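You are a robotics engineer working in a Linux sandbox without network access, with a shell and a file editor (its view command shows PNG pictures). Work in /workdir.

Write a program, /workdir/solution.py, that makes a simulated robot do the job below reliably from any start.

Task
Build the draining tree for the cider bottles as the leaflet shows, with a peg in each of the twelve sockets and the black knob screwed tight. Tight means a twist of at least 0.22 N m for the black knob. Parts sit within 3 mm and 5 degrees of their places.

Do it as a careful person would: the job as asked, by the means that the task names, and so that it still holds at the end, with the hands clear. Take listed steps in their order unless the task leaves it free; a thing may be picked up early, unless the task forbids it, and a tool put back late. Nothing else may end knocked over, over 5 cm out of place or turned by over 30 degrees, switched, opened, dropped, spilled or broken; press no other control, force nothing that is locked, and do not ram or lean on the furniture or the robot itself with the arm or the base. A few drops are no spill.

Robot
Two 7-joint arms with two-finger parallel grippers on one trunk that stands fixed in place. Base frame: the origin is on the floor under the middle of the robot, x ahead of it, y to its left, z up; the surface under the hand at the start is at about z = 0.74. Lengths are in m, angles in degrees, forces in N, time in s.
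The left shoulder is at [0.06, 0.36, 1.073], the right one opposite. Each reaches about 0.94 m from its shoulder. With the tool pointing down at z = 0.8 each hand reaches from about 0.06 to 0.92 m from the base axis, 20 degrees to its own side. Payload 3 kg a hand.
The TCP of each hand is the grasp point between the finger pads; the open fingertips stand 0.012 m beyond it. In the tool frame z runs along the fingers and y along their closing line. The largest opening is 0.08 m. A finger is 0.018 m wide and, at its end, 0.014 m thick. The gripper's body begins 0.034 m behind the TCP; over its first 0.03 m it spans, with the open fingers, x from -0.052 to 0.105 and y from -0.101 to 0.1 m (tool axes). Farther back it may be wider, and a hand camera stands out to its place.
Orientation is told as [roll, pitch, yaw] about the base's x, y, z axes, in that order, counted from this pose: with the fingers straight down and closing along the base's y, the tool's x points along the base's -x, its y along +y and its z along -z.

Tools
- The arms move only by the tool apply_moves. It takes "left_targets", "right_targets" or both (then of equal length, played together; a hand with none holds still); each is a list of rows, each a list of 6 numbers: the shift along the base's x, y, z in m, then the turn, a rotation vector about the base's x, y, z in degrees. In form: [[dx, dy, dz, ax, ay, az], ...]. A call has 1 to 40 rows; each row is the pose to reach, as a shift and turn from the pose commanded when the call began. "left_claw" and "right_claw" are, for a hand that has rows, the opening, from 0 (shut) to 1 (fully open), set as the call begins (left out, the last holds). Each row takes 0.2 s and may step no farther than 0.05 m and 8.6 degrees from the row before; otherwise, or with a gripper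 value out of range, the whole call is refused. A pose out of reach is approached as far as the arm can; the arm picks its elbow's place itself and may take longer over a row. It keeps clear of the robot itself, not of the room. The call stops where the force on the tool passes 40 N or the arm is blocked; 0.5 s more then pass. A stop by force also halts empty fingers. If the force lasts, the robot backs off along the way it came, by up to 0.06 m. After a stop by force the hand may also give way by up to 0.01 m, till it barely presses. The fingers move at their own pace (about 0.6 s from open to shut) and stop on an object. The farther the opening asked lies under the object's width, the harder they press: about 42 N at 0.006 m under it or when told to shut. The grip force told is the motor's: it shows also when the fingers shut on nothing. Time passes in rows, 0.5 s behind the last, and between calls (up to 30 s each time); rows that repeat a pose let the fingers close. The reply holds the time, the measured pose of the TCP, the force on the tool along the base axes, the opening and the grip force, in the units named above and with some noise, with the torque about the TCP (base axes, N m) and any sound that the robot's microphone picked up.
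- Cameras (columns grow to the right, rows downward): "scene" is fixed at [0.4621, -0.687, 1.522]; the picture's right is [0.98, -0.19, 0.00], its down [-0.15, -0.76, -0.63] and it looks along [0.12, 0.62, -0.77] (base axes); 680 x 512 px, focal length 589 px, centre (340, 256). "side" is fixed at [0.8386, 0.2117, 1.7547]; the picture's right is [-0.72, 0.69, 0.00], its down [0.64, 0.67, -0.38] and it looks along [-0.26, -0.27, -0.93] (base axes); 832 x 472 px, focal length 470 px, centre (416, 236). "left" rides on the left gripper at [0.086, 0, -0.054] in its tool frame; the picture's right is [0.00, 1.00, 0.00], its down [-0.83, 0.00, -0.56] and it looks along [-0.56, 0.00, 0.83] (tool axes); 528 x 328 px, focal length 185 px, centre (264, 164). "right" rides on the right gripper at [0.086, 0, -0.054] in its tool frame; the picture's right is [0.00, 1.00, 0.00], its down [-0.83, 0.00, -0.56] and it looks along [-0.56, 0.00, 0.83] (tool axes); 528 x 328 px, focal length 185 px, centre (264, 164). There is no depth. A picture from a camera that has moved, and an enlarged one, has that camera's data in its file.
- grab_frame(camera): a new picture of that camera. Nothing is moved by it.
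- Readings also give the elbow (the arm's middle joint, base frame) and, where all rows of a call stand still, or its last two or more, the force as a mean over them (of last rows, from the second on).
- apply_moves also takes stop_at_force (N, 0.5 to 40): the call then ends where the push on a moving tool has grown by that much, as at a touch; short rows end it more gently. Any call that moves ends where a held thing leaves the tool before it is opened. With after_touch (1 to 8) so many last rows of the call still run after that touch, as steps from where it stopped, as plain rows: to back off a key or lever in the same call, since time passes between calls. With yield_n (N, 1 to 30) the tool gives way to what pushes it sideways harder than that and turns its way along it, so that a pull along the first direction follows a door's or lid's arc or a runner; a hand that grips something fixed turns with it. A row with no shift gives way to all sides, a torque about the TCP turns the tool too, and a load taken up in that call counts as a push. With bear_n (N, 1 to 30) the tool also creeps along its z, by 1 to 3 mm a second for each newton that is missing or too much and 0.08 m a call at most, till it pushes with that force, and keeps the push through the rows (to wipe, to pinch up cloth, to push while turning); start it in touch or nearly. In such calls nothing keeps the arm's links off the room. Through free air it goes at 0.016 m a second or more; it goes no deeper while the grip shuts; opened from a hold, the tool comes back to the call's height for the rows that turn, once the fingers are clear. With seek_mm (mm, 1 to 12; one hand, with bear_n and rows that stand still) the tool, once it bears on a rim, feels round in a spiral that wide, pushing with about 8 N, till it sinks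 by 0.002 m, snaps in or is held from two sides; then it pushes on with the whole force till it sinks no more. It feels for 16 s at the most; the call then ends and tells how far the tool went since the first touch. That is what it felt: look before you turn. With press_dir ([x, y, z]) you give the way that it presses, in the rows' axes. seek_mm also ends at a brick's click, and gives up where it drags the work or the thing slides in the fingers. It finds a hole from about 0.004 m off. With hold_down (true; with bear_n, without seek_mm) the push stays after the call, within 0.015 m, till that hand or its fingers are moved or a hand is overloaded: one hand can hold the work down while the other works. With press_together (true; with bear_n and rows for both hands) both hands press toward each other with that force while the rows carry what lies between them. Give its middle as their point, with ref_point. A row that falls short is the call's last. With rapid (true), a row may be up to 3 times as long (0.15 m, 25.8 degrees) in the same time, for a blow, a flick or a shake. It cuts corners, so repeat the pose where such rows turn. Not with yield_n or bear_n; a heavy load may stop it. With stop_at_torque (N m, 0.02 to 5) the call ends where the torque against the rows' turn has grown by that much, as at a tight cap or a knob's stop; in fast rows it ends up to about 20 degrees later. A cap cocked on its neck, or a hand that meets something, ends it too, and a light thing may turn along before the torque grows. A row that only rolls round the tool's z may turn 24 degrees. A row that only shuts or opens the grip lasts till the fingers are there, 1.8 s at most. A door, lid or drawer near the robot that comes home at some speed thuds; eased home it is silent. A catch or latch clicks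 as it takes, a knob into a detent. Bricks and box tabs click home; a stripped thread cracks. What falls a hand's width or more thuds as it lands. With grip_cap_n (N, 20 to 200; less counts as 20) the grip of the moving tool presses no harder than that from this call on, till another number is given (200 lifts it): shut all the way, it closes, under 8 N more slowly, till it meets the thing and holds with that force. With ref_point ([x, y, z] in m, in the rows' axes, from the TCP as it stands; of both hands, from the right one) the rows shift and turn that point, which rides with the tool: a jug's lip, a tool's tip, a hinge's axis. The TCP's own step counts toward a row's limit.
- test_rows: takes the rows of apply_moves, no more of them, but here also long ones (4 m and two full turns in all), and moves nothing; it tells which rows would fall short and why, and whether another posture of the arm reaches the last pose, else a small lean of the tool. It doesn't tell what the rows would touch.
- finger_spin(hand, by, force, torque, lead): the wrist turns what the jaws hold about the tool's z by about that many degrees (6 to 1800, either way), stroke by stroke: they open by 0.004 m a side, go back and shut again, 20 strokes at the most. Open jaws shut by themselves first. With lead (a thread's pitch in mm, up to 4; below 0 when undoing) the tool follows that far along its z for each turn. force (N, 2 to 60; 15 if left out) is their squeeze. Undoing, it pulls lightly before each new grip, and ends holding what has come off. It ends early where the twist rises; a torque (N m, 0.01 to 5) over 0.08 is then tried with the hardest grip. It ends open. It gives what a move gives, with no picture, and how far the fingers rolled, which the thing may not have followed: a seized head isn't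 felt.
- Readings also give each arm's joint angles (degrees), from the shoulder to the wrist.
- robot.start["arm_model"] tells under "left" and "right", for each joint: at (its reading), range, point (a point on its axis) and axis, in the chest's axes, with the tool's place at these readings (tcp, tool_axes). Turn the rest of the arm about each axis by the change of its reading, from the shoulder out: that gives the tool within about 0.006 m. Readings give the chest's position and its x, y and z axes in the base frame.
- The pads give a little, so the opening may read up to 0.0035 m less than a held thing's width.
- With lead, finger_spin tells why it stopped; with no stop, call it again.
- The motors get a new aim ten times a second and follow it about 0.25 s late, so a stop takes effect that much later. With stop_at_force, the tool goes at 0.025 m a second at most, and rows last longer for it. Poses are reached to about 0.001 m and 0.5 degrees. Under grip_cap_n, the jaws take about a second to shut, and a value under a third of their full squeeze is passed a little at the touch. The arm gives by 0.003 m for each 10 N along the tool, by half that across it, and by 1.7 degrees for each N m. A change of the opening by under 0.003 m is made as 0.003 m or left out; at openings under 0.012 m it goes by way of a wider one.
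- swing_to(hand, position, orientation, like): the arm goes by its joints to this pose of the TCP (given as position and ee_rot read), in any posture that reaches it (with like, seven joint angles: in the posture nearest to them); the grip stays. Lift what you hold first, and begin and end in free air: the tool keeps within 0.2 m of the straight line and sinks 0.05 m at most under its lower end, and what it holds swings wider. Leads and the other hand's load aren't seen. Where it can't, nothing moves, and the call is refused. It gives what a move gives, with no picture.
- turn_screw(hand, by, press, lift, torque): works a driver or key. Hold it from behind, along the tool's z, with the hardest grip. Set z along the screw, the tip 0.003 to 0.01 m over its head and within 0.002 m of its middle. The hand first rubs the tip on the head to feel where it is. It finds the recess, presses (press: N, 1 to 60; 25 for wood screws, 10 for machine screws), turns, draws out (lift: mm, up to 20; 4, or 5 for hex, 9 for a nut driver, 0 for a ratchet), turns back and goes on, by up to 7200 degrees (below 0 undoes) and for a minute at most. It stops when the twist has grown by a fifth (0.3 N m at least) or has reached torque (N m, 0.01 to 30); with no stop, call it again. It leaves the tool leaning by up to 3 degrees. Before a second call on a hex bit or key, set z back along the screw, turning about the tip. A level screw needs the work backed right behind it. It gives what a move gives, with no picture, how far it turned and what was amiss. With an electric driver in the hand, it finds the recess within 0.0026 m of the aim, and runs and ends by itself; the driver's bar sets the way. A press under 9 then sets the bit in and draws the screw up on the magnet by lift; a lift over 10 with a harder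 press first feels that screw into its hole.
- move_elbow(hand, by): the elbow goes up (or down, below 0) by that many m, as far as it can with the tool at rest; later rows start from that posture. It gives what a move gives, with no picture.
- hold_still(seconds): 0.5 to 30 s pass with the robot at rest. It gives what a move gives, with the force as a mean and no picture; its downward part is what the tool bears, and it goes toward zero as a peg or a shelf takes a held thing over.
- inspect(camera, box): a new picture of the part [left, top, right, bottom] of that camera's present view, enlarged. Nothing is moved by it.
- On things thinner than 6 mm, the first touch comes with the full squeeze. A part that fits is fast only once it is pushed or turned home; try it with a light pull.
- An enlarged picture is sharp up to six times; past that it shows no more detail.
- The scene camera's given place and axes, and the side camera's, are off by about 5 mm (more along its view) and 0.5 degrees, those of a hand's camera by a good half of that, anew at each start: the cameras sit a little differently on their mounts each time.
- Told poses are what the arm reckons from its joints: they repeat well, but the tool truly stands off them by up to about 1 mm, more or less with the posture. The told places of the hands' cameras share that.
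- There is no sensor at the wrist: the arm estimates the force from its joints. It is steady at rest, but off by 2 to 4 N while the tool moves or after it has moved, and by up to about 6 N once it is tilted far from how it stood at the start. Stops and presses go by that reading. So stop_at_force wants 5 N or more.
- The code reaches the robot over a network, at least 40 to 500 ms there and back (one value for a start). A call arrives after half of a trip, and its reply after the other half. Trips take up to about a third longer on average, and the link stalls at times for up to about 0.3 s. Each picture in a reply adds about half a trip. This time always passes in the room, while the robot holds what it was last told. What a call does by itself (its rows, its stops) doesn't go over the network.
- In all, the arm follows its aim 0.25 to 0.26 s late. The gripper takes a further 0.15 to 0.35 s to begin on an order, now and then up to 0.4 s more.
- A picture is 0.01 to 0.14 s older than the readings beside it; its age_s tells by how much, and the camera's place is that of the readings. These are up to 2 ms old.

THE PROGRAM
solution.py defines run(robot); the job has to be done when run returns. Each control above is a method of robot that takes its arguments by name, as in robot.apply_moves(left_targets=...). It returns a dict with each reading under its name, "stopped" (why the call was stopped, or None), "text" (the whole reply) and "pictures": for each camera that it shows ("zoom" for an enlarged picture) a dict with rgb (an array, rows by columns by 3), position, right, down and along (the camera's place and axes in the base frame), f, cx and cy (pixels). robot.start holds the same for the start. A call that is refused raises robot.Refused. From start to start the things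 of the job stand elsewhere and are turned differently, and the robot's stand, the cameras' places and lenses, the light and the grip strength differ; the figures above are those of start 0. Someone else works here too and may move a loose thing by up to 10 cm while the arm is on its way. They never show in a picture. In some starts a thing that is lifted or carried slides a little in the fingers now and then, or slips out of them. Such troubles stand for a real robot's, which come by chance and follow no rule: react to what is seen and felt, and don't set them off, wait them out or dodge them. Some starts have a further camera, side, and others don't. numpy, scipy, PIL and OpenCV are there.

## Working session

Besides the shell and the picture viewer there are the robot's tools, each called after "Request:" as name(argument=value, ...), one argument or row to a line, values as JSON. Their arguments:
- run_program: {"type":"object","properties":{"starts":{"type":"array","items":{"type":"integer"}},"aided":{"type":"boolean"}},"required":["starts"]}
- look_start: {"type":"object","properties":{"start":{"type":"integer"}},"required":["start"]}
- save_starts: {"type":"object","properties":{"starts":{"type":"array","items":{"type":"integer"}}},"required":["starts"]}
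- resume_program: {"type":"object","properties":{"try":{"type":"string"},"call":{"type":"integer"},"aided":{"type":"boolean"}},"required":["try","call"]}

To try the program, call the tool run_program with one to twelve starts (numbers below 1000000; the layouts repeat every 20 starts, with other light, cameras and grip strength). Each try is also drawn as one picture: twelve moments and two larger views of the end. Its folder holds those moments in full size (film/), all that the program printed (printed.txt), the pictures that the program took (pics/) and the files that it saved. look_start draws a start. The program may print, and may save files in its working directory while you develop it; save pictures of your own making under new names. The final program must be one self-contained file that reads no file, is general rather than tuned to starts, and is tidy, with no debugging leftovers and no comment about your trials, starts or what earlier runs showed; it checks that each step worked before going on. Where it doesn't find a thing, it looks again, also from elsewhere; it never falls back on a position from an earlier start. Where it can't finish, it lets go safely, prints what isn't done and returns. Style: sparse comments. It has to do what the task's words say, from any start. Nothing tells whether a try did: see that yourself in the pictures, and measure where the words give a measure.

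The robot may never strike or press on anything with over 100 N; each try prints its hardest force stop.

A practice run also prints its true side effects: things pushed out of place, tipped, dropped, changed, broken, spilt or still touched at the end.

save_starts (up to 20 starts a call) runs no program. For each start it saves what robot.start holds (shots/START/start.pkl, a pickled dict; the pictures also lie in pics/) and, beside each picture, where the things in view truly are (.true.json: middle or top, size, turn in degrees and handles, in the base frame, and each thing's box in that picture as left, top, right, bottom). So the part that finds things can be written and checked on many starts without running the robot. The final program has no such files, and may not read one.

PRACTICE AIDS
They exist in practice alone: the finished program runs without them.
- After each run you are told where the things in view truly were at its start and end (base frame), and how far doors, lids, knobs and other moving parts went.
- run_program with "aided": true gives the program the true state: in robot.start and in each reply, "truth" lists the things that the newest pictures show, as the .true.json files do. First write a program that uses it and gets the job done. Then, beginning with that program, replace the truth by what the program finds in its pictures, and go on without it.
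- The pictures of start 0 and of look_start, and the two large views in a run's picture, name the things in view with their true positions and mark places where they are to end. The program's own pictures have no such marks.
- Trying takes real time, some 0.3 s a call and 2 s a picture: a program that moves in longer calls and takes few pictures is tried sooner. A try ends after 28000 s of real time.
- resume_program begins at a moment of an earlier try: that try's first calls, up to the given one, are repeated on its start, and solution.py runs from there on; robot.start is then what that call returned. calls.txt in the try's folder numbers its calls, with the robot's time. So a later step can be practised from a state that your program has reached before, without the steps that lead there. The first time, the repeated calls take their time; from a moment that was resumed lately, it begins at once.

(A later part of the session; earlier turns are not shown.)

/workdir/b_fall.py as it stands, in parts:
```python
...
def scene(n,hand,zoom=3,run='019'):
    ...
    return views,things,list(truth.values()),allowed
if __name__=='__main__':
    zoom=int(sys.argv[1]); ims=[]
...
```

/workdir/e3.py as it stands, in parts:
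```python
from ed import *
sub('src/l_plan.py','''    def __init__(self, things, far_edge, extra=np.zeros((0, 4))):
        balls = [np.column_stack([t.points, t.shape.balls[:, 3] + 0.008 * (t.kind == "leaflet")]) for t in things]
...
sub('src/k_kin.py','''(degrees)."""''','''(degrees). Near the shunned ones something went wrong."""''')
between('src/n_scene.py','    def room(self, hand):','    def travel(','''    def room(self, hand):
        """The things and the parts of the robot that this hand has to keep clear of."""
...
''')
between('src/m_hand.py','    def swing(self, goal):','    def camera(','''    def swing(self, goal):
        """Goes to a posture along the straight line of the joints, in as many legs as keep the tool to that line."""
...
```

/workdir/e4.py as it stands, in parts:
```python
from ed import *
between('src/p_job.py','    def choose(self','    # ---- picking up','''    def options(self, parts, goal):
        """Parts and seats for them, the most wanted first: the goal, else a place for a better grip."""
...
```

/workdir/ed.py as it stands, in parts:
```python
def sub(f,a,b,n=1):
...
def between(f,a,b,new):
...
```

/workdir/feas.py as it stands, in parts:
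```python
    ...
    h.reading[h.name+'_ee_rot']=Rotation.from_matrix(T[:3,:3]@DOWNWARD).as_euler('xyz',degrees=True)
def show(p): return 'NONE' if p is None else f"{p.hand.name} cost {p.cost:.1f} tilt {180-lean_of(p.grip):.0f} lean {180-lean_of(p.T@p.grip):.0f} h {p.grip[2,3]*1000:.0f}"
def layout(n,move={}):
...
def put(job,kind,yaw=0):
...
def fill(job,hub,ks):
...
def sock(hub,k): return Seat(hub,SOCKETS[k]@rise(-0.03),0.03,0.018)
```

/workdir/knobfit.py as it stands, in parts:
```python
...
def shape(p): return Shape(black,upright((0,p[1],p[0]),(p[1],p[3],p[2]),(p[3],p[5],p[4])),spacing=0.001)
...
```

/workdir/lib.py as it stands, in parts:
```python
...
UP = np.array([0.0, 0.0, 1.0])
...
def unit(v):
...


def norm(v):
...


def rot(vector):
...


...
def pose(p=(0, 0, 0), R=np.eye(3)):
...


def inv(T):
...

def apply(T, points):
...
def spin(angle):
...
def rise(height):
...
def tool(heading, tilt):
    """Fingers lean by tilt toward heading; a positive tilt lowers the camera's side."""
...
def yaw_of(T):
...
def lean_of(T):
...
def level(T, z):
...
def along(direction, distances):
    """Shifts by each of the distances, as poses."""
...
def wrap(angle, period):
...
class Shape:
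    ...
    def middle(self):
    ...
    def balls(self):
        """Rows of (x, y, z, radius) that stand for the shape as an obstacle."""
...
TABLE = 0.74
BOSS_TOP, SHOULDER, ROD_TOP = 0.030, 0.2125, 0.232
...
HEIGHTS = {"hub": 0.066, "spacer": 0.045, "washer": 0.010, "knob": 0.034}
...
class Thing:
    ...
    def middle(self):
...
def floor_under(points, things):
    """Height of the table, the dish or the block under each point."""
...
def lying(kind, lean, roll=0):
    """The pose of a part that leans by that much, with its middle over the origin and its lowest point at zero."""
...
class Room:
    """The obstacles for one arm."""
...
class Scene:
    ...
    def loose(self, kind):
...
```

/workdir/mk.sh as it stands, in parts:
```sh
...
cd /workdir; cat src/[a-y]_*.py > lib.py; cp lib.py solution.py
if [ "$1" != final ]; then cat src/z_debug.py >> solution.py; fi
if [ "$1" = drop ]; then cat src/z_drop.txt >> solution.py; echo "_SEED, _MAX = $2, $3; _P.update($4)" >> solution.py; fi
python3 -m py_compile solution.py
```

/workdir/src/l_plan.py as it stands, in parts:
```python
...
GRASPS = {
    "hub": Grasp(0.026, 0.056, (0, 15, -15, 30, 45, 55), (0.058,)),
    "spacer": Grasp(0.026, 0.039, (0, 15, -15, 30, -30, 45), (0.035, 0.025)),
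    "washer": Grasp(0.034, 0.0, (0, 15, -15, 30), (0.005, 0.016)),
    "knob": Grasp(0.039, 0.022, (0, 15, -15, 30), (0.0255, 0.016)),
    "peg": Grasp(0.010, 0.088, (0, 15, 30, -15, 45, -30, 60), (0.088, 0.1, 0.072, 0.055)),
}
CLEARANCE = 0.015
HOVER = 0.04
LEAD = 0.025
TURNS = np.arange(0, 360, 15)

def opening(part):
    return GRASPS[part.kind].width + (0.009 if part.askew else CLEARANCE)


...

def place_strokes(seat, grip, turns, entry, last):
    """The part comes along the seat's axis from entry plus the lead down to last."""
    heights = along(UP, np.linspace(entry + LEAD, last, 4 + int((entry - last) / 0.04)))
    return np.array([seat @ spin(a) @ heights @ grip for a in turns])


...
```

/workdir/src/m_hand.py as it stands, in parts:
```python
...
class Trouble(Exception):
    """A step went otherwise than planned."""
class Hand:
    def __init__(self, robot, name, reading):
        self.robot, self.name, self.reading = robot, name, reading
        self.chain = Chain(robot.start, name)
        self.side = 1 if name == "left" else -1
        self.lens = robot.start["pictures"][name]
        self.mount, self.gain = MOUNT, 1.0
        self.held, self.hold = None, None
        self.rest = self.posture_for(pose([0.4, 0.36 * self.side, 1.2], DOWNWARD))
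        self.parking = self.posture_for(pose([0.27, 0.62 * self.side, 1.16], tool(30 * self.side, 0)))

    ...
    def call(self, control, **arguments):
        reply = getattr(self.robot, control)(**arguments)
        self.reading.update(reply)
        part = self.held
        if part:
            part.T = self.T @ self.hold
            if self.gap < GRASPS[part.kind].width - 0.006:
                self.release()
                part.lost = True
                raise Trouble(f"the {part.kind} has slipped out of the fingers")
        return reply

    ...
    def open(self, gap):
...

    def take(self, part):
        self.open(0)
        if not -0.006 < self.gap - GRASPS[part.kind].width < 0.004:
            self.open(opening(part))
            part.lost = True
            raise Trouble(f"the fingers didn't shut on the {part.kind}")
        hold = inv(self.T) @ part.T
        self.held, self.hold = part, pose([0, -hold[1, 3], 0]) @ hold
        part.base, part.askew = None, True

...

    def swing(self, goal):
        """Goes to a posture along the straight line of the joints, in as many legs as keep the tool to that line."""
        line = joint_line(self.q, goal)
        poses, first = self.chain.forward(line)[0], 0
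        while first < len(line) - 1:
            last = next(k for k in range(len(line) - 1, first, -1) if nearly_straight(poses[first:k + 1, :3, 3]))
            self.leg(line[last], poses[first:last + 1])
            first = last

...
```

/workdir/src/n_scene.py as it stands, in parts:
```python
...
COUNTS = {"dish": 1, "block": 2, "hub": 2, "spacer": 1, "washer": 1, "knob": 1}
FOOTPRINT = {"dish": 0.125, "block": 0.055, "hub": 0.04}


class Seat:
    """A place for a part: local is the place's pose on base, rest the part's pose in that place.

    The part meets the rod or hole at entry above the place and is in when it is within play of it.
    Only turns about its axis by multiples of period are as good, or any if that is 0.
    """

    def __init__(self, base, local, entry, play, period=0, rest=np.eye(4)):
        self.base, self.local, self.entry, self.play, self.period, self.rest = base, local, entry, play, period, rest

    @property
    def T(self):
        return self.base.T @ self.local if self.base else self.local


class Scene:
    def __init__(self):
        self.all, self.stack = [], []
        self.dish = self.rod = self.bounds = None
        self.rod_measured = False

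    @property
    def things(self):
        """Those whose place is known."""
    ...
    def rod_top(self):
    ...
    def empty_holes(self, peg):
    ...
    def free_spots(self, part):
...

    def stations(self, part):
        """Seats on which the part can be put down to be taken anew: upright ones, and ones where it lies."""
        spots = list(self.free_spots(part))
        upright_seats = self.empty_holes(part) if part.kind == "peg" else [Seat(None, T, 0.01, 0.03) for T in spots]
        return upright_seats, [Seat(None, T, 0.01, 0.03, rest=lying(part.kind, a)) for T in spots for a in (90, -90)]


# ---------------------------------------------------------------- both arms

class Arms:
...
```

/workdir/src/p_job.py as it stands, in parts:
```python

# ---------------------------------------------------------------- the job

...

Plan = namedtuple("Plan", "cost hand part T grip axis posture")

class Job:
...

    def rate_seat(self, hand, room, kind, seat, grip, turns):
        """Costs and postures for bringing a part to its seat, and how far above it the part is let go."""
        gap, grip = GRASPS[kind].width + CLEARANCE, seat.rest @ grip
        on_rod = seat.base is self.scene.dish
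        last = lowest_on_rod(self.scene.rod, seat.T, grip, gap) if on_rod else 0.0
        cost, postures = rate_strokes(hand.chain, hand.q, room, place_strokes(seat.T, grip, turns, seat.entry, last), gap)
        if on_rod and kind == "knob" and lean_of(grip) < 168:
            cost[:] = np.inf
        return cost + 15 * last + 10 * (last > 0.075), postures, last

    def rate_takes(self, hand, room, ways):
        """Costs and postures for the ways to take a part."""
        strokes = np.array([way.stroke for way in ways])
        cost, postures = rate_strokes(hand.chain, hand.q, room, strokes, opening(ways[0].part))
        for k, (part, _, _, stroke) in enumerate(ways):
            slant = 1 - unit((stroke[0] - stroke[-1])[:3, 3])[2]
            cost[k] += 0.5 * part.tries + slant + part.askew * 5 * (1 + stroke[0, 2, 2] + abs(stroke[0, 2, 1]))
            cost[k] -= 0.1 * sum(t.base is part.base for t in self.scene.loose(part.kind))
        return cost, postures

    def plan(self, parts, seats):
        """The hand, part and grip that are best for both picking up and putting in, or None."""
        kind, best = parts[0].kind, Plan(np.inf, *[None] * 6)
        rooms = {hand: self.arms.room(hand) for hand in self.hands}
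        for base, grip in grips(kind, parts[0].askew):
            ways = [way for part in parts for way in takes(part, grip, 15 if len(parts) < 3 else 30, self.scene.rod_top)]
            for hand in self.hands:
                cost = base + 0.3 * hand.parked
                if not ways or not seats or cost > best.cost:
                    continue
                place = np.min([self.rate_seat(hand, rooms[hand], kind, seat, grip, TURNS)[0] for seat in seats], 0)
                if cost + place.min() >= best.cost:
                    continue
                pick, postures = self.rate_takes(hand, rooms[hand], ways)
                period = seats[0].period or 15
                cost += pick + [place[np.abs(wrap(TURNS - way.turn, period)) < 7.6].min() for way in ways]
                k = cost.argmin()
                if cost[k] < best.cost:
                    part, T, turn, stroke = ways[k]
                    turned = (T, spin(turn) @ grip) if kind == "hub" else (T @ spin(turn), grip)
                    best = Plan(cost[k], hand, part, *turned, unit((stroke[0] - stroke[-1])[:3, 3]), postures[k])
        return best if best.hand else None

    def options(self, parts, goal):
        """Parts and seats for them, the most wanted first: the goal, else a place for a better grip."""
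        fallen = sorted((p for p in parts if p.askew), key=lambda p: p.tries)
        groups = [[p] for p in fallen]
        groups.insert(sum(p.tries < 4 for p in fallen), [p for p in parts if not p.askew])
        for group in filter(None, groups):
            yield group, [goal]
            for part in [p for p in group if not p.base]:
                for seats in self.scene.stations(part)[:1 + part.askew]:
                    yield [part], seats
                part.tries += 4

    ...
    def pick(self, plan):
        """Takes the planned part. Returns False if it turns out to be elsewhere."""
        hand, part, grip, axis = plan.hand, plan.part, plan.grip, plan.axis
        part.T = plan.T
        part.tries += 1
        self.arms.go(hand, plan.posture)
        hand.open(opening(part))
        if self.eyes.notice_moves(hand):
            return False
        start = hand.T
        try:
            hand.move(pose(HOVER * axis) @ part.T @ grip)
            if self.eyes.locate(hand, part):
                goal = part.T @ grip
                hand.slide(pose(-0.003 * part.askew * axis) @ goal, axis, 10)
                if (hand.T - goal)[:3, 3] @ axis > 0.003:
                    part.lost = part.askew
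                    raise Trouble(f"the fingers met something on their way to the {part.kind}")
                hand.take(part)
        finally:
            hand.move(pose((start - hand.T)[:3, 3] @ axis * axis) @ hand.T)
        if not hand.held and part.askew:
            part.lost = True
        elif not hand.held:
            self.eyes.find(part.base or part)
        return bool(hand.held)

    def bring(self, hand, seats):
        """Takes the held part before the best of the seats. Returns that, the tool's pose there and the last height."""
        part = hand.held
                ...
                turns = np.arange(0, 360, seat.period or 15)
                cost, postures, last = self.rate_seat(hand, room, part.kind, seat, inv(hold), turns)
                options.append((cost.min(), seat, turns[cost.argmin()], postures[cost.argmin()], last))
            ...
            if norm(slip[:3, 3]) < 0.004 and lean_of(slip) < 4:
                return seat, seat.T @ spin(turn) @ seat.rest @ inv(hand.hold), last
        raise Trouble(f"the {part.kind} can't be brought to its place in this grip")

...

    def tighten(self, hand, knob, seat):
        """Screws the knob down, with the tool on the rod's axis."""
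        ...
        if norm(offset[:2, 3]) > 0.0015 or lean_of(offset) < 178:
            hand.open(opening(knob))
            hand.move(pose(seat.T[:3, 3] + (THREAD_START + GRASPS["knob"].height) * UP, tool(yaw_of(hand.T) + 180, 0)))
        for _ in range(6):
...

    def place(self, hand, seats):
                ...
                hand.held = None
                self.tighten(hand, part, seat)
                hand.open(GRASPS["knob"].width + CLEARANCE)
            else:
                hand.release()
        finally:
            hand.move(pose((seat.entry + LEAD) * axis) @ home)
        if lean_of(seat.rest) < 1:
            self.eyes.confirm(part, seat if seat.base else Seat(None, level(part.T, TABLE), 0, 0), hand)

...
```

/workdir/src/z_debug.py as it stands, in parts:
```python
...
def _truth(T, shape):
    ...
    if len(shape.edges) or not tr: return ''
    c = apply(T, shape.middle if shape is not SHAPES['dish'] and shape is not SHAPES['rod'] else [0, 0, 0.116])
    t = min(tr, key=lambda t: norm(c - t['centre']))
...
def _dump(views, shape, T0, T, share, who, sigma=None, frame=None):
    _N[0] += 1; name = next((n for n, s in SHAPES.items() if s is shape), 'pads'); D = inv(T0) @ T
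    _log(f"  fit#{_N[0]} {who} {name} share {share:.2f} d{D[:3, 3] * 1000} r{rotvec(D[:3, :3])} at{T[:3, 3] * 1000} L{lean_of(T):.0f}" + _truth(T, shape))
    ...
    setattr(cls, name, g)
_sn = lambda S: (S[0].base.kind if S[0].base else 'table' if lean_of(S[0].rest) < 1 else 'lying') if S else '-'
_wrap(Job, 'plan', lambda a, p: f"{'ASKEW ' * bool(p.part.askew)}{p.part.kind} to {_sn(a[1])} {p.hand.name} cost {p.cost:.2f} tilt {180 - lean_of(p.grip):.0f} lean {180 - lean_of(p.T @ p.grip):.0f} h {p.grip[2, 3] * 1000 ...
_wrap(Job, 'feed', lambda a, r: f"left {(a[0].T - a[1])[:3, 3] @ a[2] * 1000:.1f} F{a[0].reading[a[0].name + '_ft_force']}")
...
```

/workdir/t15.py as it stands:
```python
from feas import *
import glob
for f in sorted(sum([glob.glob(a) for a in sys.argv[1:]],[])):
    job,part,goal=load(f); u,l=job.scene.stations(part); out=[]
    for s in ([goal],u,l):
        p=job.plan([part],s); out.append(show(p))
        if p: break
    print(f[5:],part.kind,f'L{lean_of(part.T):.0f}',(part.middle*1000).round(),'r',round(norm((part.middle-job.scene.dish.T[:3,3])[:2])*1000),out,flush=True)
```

```bash
cd /workdir; cat > e5.py <<'E'
from ed import *
between('src/l_plan.py','def opening(part):','def place_strokes(','''# T is the tool's pose in the frame of the part; turns, if any, are the only ones about the part's axis that fit
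Grip = namedtuple("Grip", "cost T width turns")
Take = namedtuple("Take", "part T turn stroke")


def opening(part, width):
    return width + (0.009 if part.askew else CLEARANCE)


def grips(kind, askew):
    def reach(tilt):
        return 0.012 * abs(np.cos(np.radians(tilt))) + 0.009 * abs(np.sin(np.radians(tilt)))

    grasp = GRASPS[kind]
    for tilt in grasp.tilts:
        height = max(grasp.height, reach(tilt) + (0.0435 if kind == "hub" else 0.0015))
        back = 0.0045 if tilt > 50 and kind == "hub" else 0
        yield Grip(abs(tilt) / 40 + 0.5 * (tilt < 0), pose([-back, 0, height], tool(0, tilt)), grasp.width, ())
    for rank, height in enumerate(grasp.sideways if askew else ()):
        for tilt in SIDEWAYS_TILTS:
            back = np.sign(tilt) * max(reach(90 - tilt) + 0.002 - grasp.width / 2, 0)
            yield Grip(1 + 0.5 * rank, pose([-back, 0, height], tool(0, tilt)), grasp.width, ())
    for tilt in SIDEWAYS_TILTS if askew and kind == "hub" else ():
        two_sockets = pose([-np.sign(tilt) * 0.0322, 0, 0.032], tool(0, tilt))
        yield Grip(3, two_sockets, 0.052, np.arange(30, 360, 60))


def takes(part, grip, step, rod_top):
    """Ways to take the part in that grip: its pose (either way up, if that is all one), a turn, the way in."""
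    ends = [part.T]
    if part.kind in ("peg", "spacer", "washer"):
        ends.append(part.T @ pose(2 * part.shape.middle, rot([180, 0, 0])))
    on_rod = norm((part.middle - rod_top)[:2]) < 0.01
    for T in ends:
        leaning = 5 < lean_of(T) < 175
        steepest = leaning * np.degrees(np.arctan2(T[2, 1], T[2, 0]))
        for turn in grip.turns if len(grip.turns) else steepest + np.arange(0, 360, step):
            goal = T @ spin(turn) @ grip.T
            if goal[2, 2] > -0.49 or abs(goal[2, 1]) > 0.4:
                continue
            top = max(TABLE + 0.15 - goal[2, 3], HOVER + 0.01, on_rod * (rod_top[2] + LEAD - T[2, 3]))
            for axis in [UP, -goal[:3, 2]] if leaning and lean_of(goal) < 170 else [UP]:
                yield Take(part, T, turn, along(axis, [top, (top + HOVER) / 2, HOVER, HOVER / 2, 0]) @ goal)


''')
sub('src/l_plan.py','CLEARANCE = 0.015\n','SIDEWAYS_TILTS = (60, -60, 45, -45, 75, -75, 90, -90, 105, -105, 120, -120, 135, -135)\nCLEARANCE = 0.015\n')
# hand
sub('src/m_hand.py','self.held, self.hold = None, None','self.held = self.hold = self.width = None')
sub('src/m_hand.py','if self.gap < GRASPS[part.kind].width - 0.006:','if self.gap < self.width - 0.006:')
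between('src/m_hand.py','    def take(self','    def swing(','''    def take(self, part, width):
        self.open(0)
        if not -0.006 < self.gap - width < 0.004:
            self.open(opening(part, width))
            part.lost = True
            raise Trouble(f"the fingers didn't shut on the {part.kind}")
        hold = inv(self.T) @ part.T
        self.held, self.hold, self.width = part, pose([0, -hold[1, 3], 0]) @ hold, width
        part.base, part.askew = None, True

    def release(self):
        self.held = None
        self.open(self.width + CLEARANCE)

''')
# seats
between('src/n_scene.py','class Seat:','class Scene','''class Seat:
    """A place for a part: local is the place's pose on base, lean how the part is to lie there.

    The part meets the rod or hole at entry above the place and is in when it is within play of it.
    Only turns about its axis by multiples of period are as good, or any if that is 0.
    """

    def __init__(self, base, local, entry, play, period=0, lean=0):
        self.base, self.local, self.entry, self.play, self.period, self.lean = base, local, entry, play, period, lean

    @property
    def T(self):
        return self.base.T @ self.local if self.base else self.local

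    def tool_pose(self, kind, grip):
        """Where the tool is in the place, with the part in that grip. On a lying part the fingers close level."""
        roll = np.degrees(np.arctan2(grip[0, 1], grip[1, 1]))
        return lying(kind, self.lean, roll) @ grip if self.lean else grip


''')
between('src/n_scene.py','    def stations(self','# ------','''    def stations(self, part):
        """Sets of seats on which the part can be put down to be taken anew, the more upright the sooner."""
        spots = list(self.free_spots(part))
        yield self.empty_holes(part) if part.kind == "peg" else [Seat(None, T, 0.01, 0.03) for T in spots]
        for lean in LYING_LEANS.get(part.kind, [90]) if part.askew else []:
            yield [Seat(None, T, 0.01, 0.03, lean=side * lean) for T in spots for side in (1, -1)]


''')
sub('src/n_scene.py','"hub": 0.04}\n','"hub": 0.04}\nLYING_LEANS = {"hub": [65, 126], "knob": [70]}\n')
sub('src/p_job.py','self.scene.stations(part)[:1 + part.askew]','self.scene.stations(part)')
sub('src/p_job.py','''    def rate_seat(self, hand, room, kind, seat, grip, turns):''','''    def rate_seat(self, hand, room, kind, seat, grip, width, turns):''')
sub('src/p_job.py','gap, grip = GRASPS[kind].width + CLEARANCE, seat.rest @ grip','gap, grip = width + CLEARANCE, seat.tool_pose(kind, grip)')
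sub('src/p_job.py','def rate_takes(self, hand, room, ways):','def rate_takes(self, hand, room, ways, width):')
sub('src/p_job.py','opening(ways[0].part))','opening(ways[0].part, width))')
sub('src/p_job.py','Plan(np.inf, *[None] * 6)','Plan(np.inf, *[None] * 7)')
sub('src/p_job.py','"cost hand part T grip axis posture"','"cost hand part T grip width axis posture"')
between('src/p_job.py','        for base, grip in grips(','        return best if best.hand','''        for grip in grips(kind, parts[0].askew):
            ways = [way for part in parts for way in takes(part, grip, 15 if len(parts) < 3 else 30, self.scene.rod_top)]
            for hand, room in rooms.items():
                cost = grip.cost + 0.3 * hand.parked
                if not ways or not seats or cost >= best.cost:
                    continue
                pick, postures = self.rate_takes(hand, room, ways, grip.width)
                if cost + pick.min() >= best.cost:
                    continue
                place = np.min([self.rate_seat(hand, room, kind, seat, grip.T, grip.width, TURNS)[0] for seat in seats], 0)
                period = seats[0].period or 15
                cost += pick + [place[np.abs(wrap(TURNS - way.turn, period)) < 7.6].min() for way in ways]
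                k = cost.argmin()
                if cost[k] < best.cost:
                    part, T, turn, stroke = ways[k]
                    turned = (T, spin(turn) @ grip.T) if kind == "hub" else (T @ spin(turn), grip.T)
                    axis = unit((stroke[0] - stroke[-1])[:3, 3])
                    best = Plan(cost[k], hand, part, *turned, grip.width, axis, postures[k])
''')
sub('src/p_job.py','hand.open(opening(part))','hand.open(opening(part, plan.width))')
sub('src/p_job.py','hand.take(part)','hand.take(part, plan.width)')
sub('src/p_job.py','seat, inv(hold), turns)','seat, inv(hold), hand.width, turns)')
sub('src/p_job.py','seat.T @ spin(turn) @ seat.rest @ inv(hand.hold), last','seat.T @ spin(turn) @ seat.tool_pose(part.kind, inv(hand.hold)), last')
sub('src/p_job.py','            hand.open(opening(knob))\n','            hand.release()\n')
sub('src/p_job.py','def tighten(self, hand, knob, seat):','def tighten(self, hand, seat):')
sub('src/p_job.py','''                self.tighten(hand, part, seat)
                hand.open(GRASPS["knob"].width + CLEARANCE)
            else:
                hand.release()
''','''                self.tighten(hand, seat)
            hand.release()
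''')
sub('src/p_job.py','if lean_of(seat.rest) < 1:','if not seat.lean:')
sub('src/z_debug.py',"'table' if lean_of(S[0].rest) < 1 else 'lying'","f'table{S[0].lean}'")
sub('src/z_debug.py','h {p.grip[2, 3] * 1000:.0f} at','h {p.grip[2, 3] * 1000:.0f} w {p.width * 1000:.0f} at')
sub('src/z_debug.py',"if s is shape), 'pads')","if s is shape), 'pads' if len(shape.edges) else 'hub+')")
sub('src/z_debug.py',"c = apply(T, shape.middle if","c = apply(T, [0, 0, 0.033] if len(shape.cylinders) > 8 else shape.middle if")
sub('src/z_drop.txt','GRASPS[part.kind].width + 0.03) / 0.08','min(self.width + 0.03, 0.08)) / 0.08')
sub('t15.py','u,l=job.scene.stations(part); ','')
sub('t15.py','in ([goal],u,l)','in ([goal],*job.scene.stations(part))')
sub('feas.py','h {p.grip[2,3]*1000:.0f}"','h {p.grip[2,3]*1000:.0f} w {p.width*1000:.0f}"')
E
python3 e5.py; ./mk.sh; export OMP_NUM_THREADS=1 OPENBLAS_NUM_THREADS=1; time python3 t15.py runs/021_start2/plan54.pkl runs/020_start43/plan52.pkl runs/021_start3/plan117.pkl
```

```text
020_start43/plan52.pkl hub L126 [670. 322. 770.] r 220 ['NONE', 'NONE', 'NONE', 'NONE']
021_start2/plan54.pkl hub L127 [716. -61. 778.] r 63 ['right cost 6.5 tilt 105 lean 22 h 32 w 52']
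021_start3/plan117.pkl peg L113 [679. 143. 765.] r 118 ['left cost 4.4 tilt 90 lean 23 h 88 w 10']
real	0m7.249s
user	0m7.030s
sys	0m0.157s
```

```bash
cd /workdir; cat > t16.py <<'E'
from feas import *
import collections,time
def scenario(seed,kind,lean,where):
    rng=np.random.default_rng(seed); job=layout(int(rng.integers(10))); S=job.scene; goal=None
    def seat(k,yaw=0):
        h=BOSS_TOP+sum(HEIGHTS[t.kind] for t in S.stack); return Seat(S.dish,rise(h)@spin(yaw-yaw_of(S.dish.T)),ROD_TOP-h,0.018,60*(k=='hub'))
    tier=rng.integers(2); n=int(rng.integers(6)); order=[0,5,1,4,2,3]
    for k in ['hub','peg','spacer','hub2','washer','knob','peg2']:
        if k==kind+('2' if tier and kind in('hub','peg') else ''):
            if kind=='peg': fill(job,hub,order[:n]); goal=sock(hub,order[n])
            else: goal=seat(kind,30*(k=='hub'))
            break
        if k=='peg': fill(job,hub,range(6))
        else:
            t=put(job,k.rstrip('2'),30*(k=='hub'))
            if k[:3]=='hub': hub=t
    part=S.loose(kind)[0]; part.base=None; others=[t for t in S.things if t is not part]; tree=cKDTree(np.vstack([t.points for t in others]))
    for _ in range(20000):
        r=rng.uniform(0.02,0.08) if where=='dish' else rng.uniform(0.12,0.33); a=rng.uniform(0,6.3); p=S.dish.T[:3,3]+[r*np.cos(a),r*np.sin(a),0.0078*(where=='dish')]
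        part.T=pose(p)@spin(rng.uniform(0,360))@lying(kind,lean,30); P=part.points
        if p[0]>S.bounds[0][0]+0.05 and p[0]<0.88 and (P[:,2]-part.shape.balls[:,3]-floor_under(P,others)).min()>-0.0005 and (tree.query(P)[0]-part.shape.balls[:,3]).min()>0.003 and (where!='dish' or norm((P-S.dish.T[:3,3])[P[:,2]<0.772,:2]).min()>0.02):
            part.askew=True; return job,part,goal
    return None,None,None
if __name__=='__main__':
  for spec in sys.argv[2:]:
    kind,lean,where=spec.split(':'); C=collections.Counter(); bad=[]; t=time.time()
    for seed in range(int(sys.argv[1])):
        job,part,goal=scenario(seed,kind,float(lean),where)
        if not job: continue
        for i,s in enumerate(([goal],*job.scene.stations(part))):
            if job.plan([part],s): break
        else: i='none'; bad.append(seed)
        C[i]+=1
    print(spec,dict(C),bad,f'{time.time()-t:.0f}s',flush=True)
E
export OMP_NUM_THREADS=1 OPENBLAS_NUM_THREADS=1; (python3 t16.py 20 peg:90:table peg:90:dish hub:0:dish knob:70:table knob:180:table knob:70:dish spacer:90:table spacer:90:dish > v/f1.txt 2>&1 &) ; python3 t16.py 20 hub:65:table hub:126:table hub:180:table washer:0:dish hub:65:dish; sleep 100; cat v/f1.txt
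```

```text
hub:65:table {0: 18, 'none': 2} [4, 7] 42s
hub:126:table {0: 14, 'none': 4, 2: 2} [1, 4, 7, 11] 57s
hub:180:table {2: 15, 'none': 2, 0: 2, 3: 1} [1, 4] 77s
washer:0:dish {'none': 20} [0, 1, 2, 3, 4, 5, 6, 7, 8, 9, 10, 11, 12, 13, 14, 15, 16, 17, 18, 19] 275s
hub:65:dish {'none': 8, 2: 3, 0: 9} [0, 4, 5, 6, 10, 13, 16, 17] 56s
Still running in the background as job /tmp/bash_jobs.1000/09800771376c (pid 5741).
```

```bash
cd /workdir; sleep 120; cat v/f1.txt; pgrep -f t16.py
```

```text
peg:90:table {0: 14, 'none': 5, 1: 1} [1, 4, 7, 10, 11] 159s
peg:90:dish {'none': 15, 0: 5} [0, 1, 4, 5, 6, 7, 9, 10, 11, 12, 13, 14, 15, 16, 17] 361s
hub:0:dish {0: 18, 'none': 2} [16, 17] 66s
knob:70:table {'none': 6, 1: 13, 2: 1} [0, 1, 4, 7, 11, 16] 97s
5745
```

```bash
cd /workdir; pkill -f t16.py; cat v/f1.txt | tail -n +5; cat > t17.py <<'E'
from t16 import *
def top(job,part):
    im=np.full((260,260,3),255,np.uint8); c=part.middle
    for t in job.scene.things:
        col=(0,0,255) if t is part else dict(peg=(0,140,200),leaflet=(0,200,0)).get(t.kind,(90,90,90))
        for p,r in zip(t.points,t.shape.balls[:,3]): cv2.circle(im,(int(130-(p[1]-c[1])*700),int(130-(p[0]-c[0])*700)),int(r*700),col,-1)
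    return im
def pickable(job,part,things):
    for g in grips(part.kind,True):
        W=list(takes(part,g,15,job.scene.rod_top))
        if W:
            for h in job.hands:
                room=Room(things,job.scene.bounds[1][0],job.arms.room(h).robot)
                if np.isfinite(job.rate_takes(h,room,W,g.width)[0]).any(): return 1
    return 0
if __name__=='__main__':
  ims=[]
  for spec in sys.argv[1:]:
    kind,lean,where,seeds=spec.split(':'); out=[]
    for seed in map(int,seeds.split(',')):
        job,part,goal=scenario(seed,kind,float(lean),where); S=job.scene
        fixed=[t for t in S.things if t is part or t.kind in('dish','rod','block','leaflet') or t in S.stack]
        r=(pickable(job,part,S.things),pickable(job,part,fixed)); im=top(job,part); cv2.putText(im,f'{spec[:5]} {seed} {r} x{part.middle[0]:.2f}',(2,14),0,0.45,(0,0,0)); ims.append(im)
  ims+=[ims[0]*0]*(-len(ims)%6); cv2.imwrite('v/a.jpg',np.vstack([np.hstack(ims[i:i+6]) for i in range(0,len(ims),6)]))
E
export OMP_NUM_THREADS=1 OPENBLAS_NUM_THREADS=1; time python3 t17.py peg:90:table:1,4,7,10,11 knob:70:table:0,1,7,16 hub:126:table:1,4,11 peg:90:dish:0,1,4,5,6,7,9,10 washer:0:dish:0,1,2,3
```

```text
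knob:180:table {'none': 20} [0, 1, 2, 3, 4, 5, 6, 7, 8, 9, 10, 11, 12, 13, 14, 15, 16, 17, 18, 19] 81s
real	2m41.772s
user	2m40.019s
sys	0m1.644s
```

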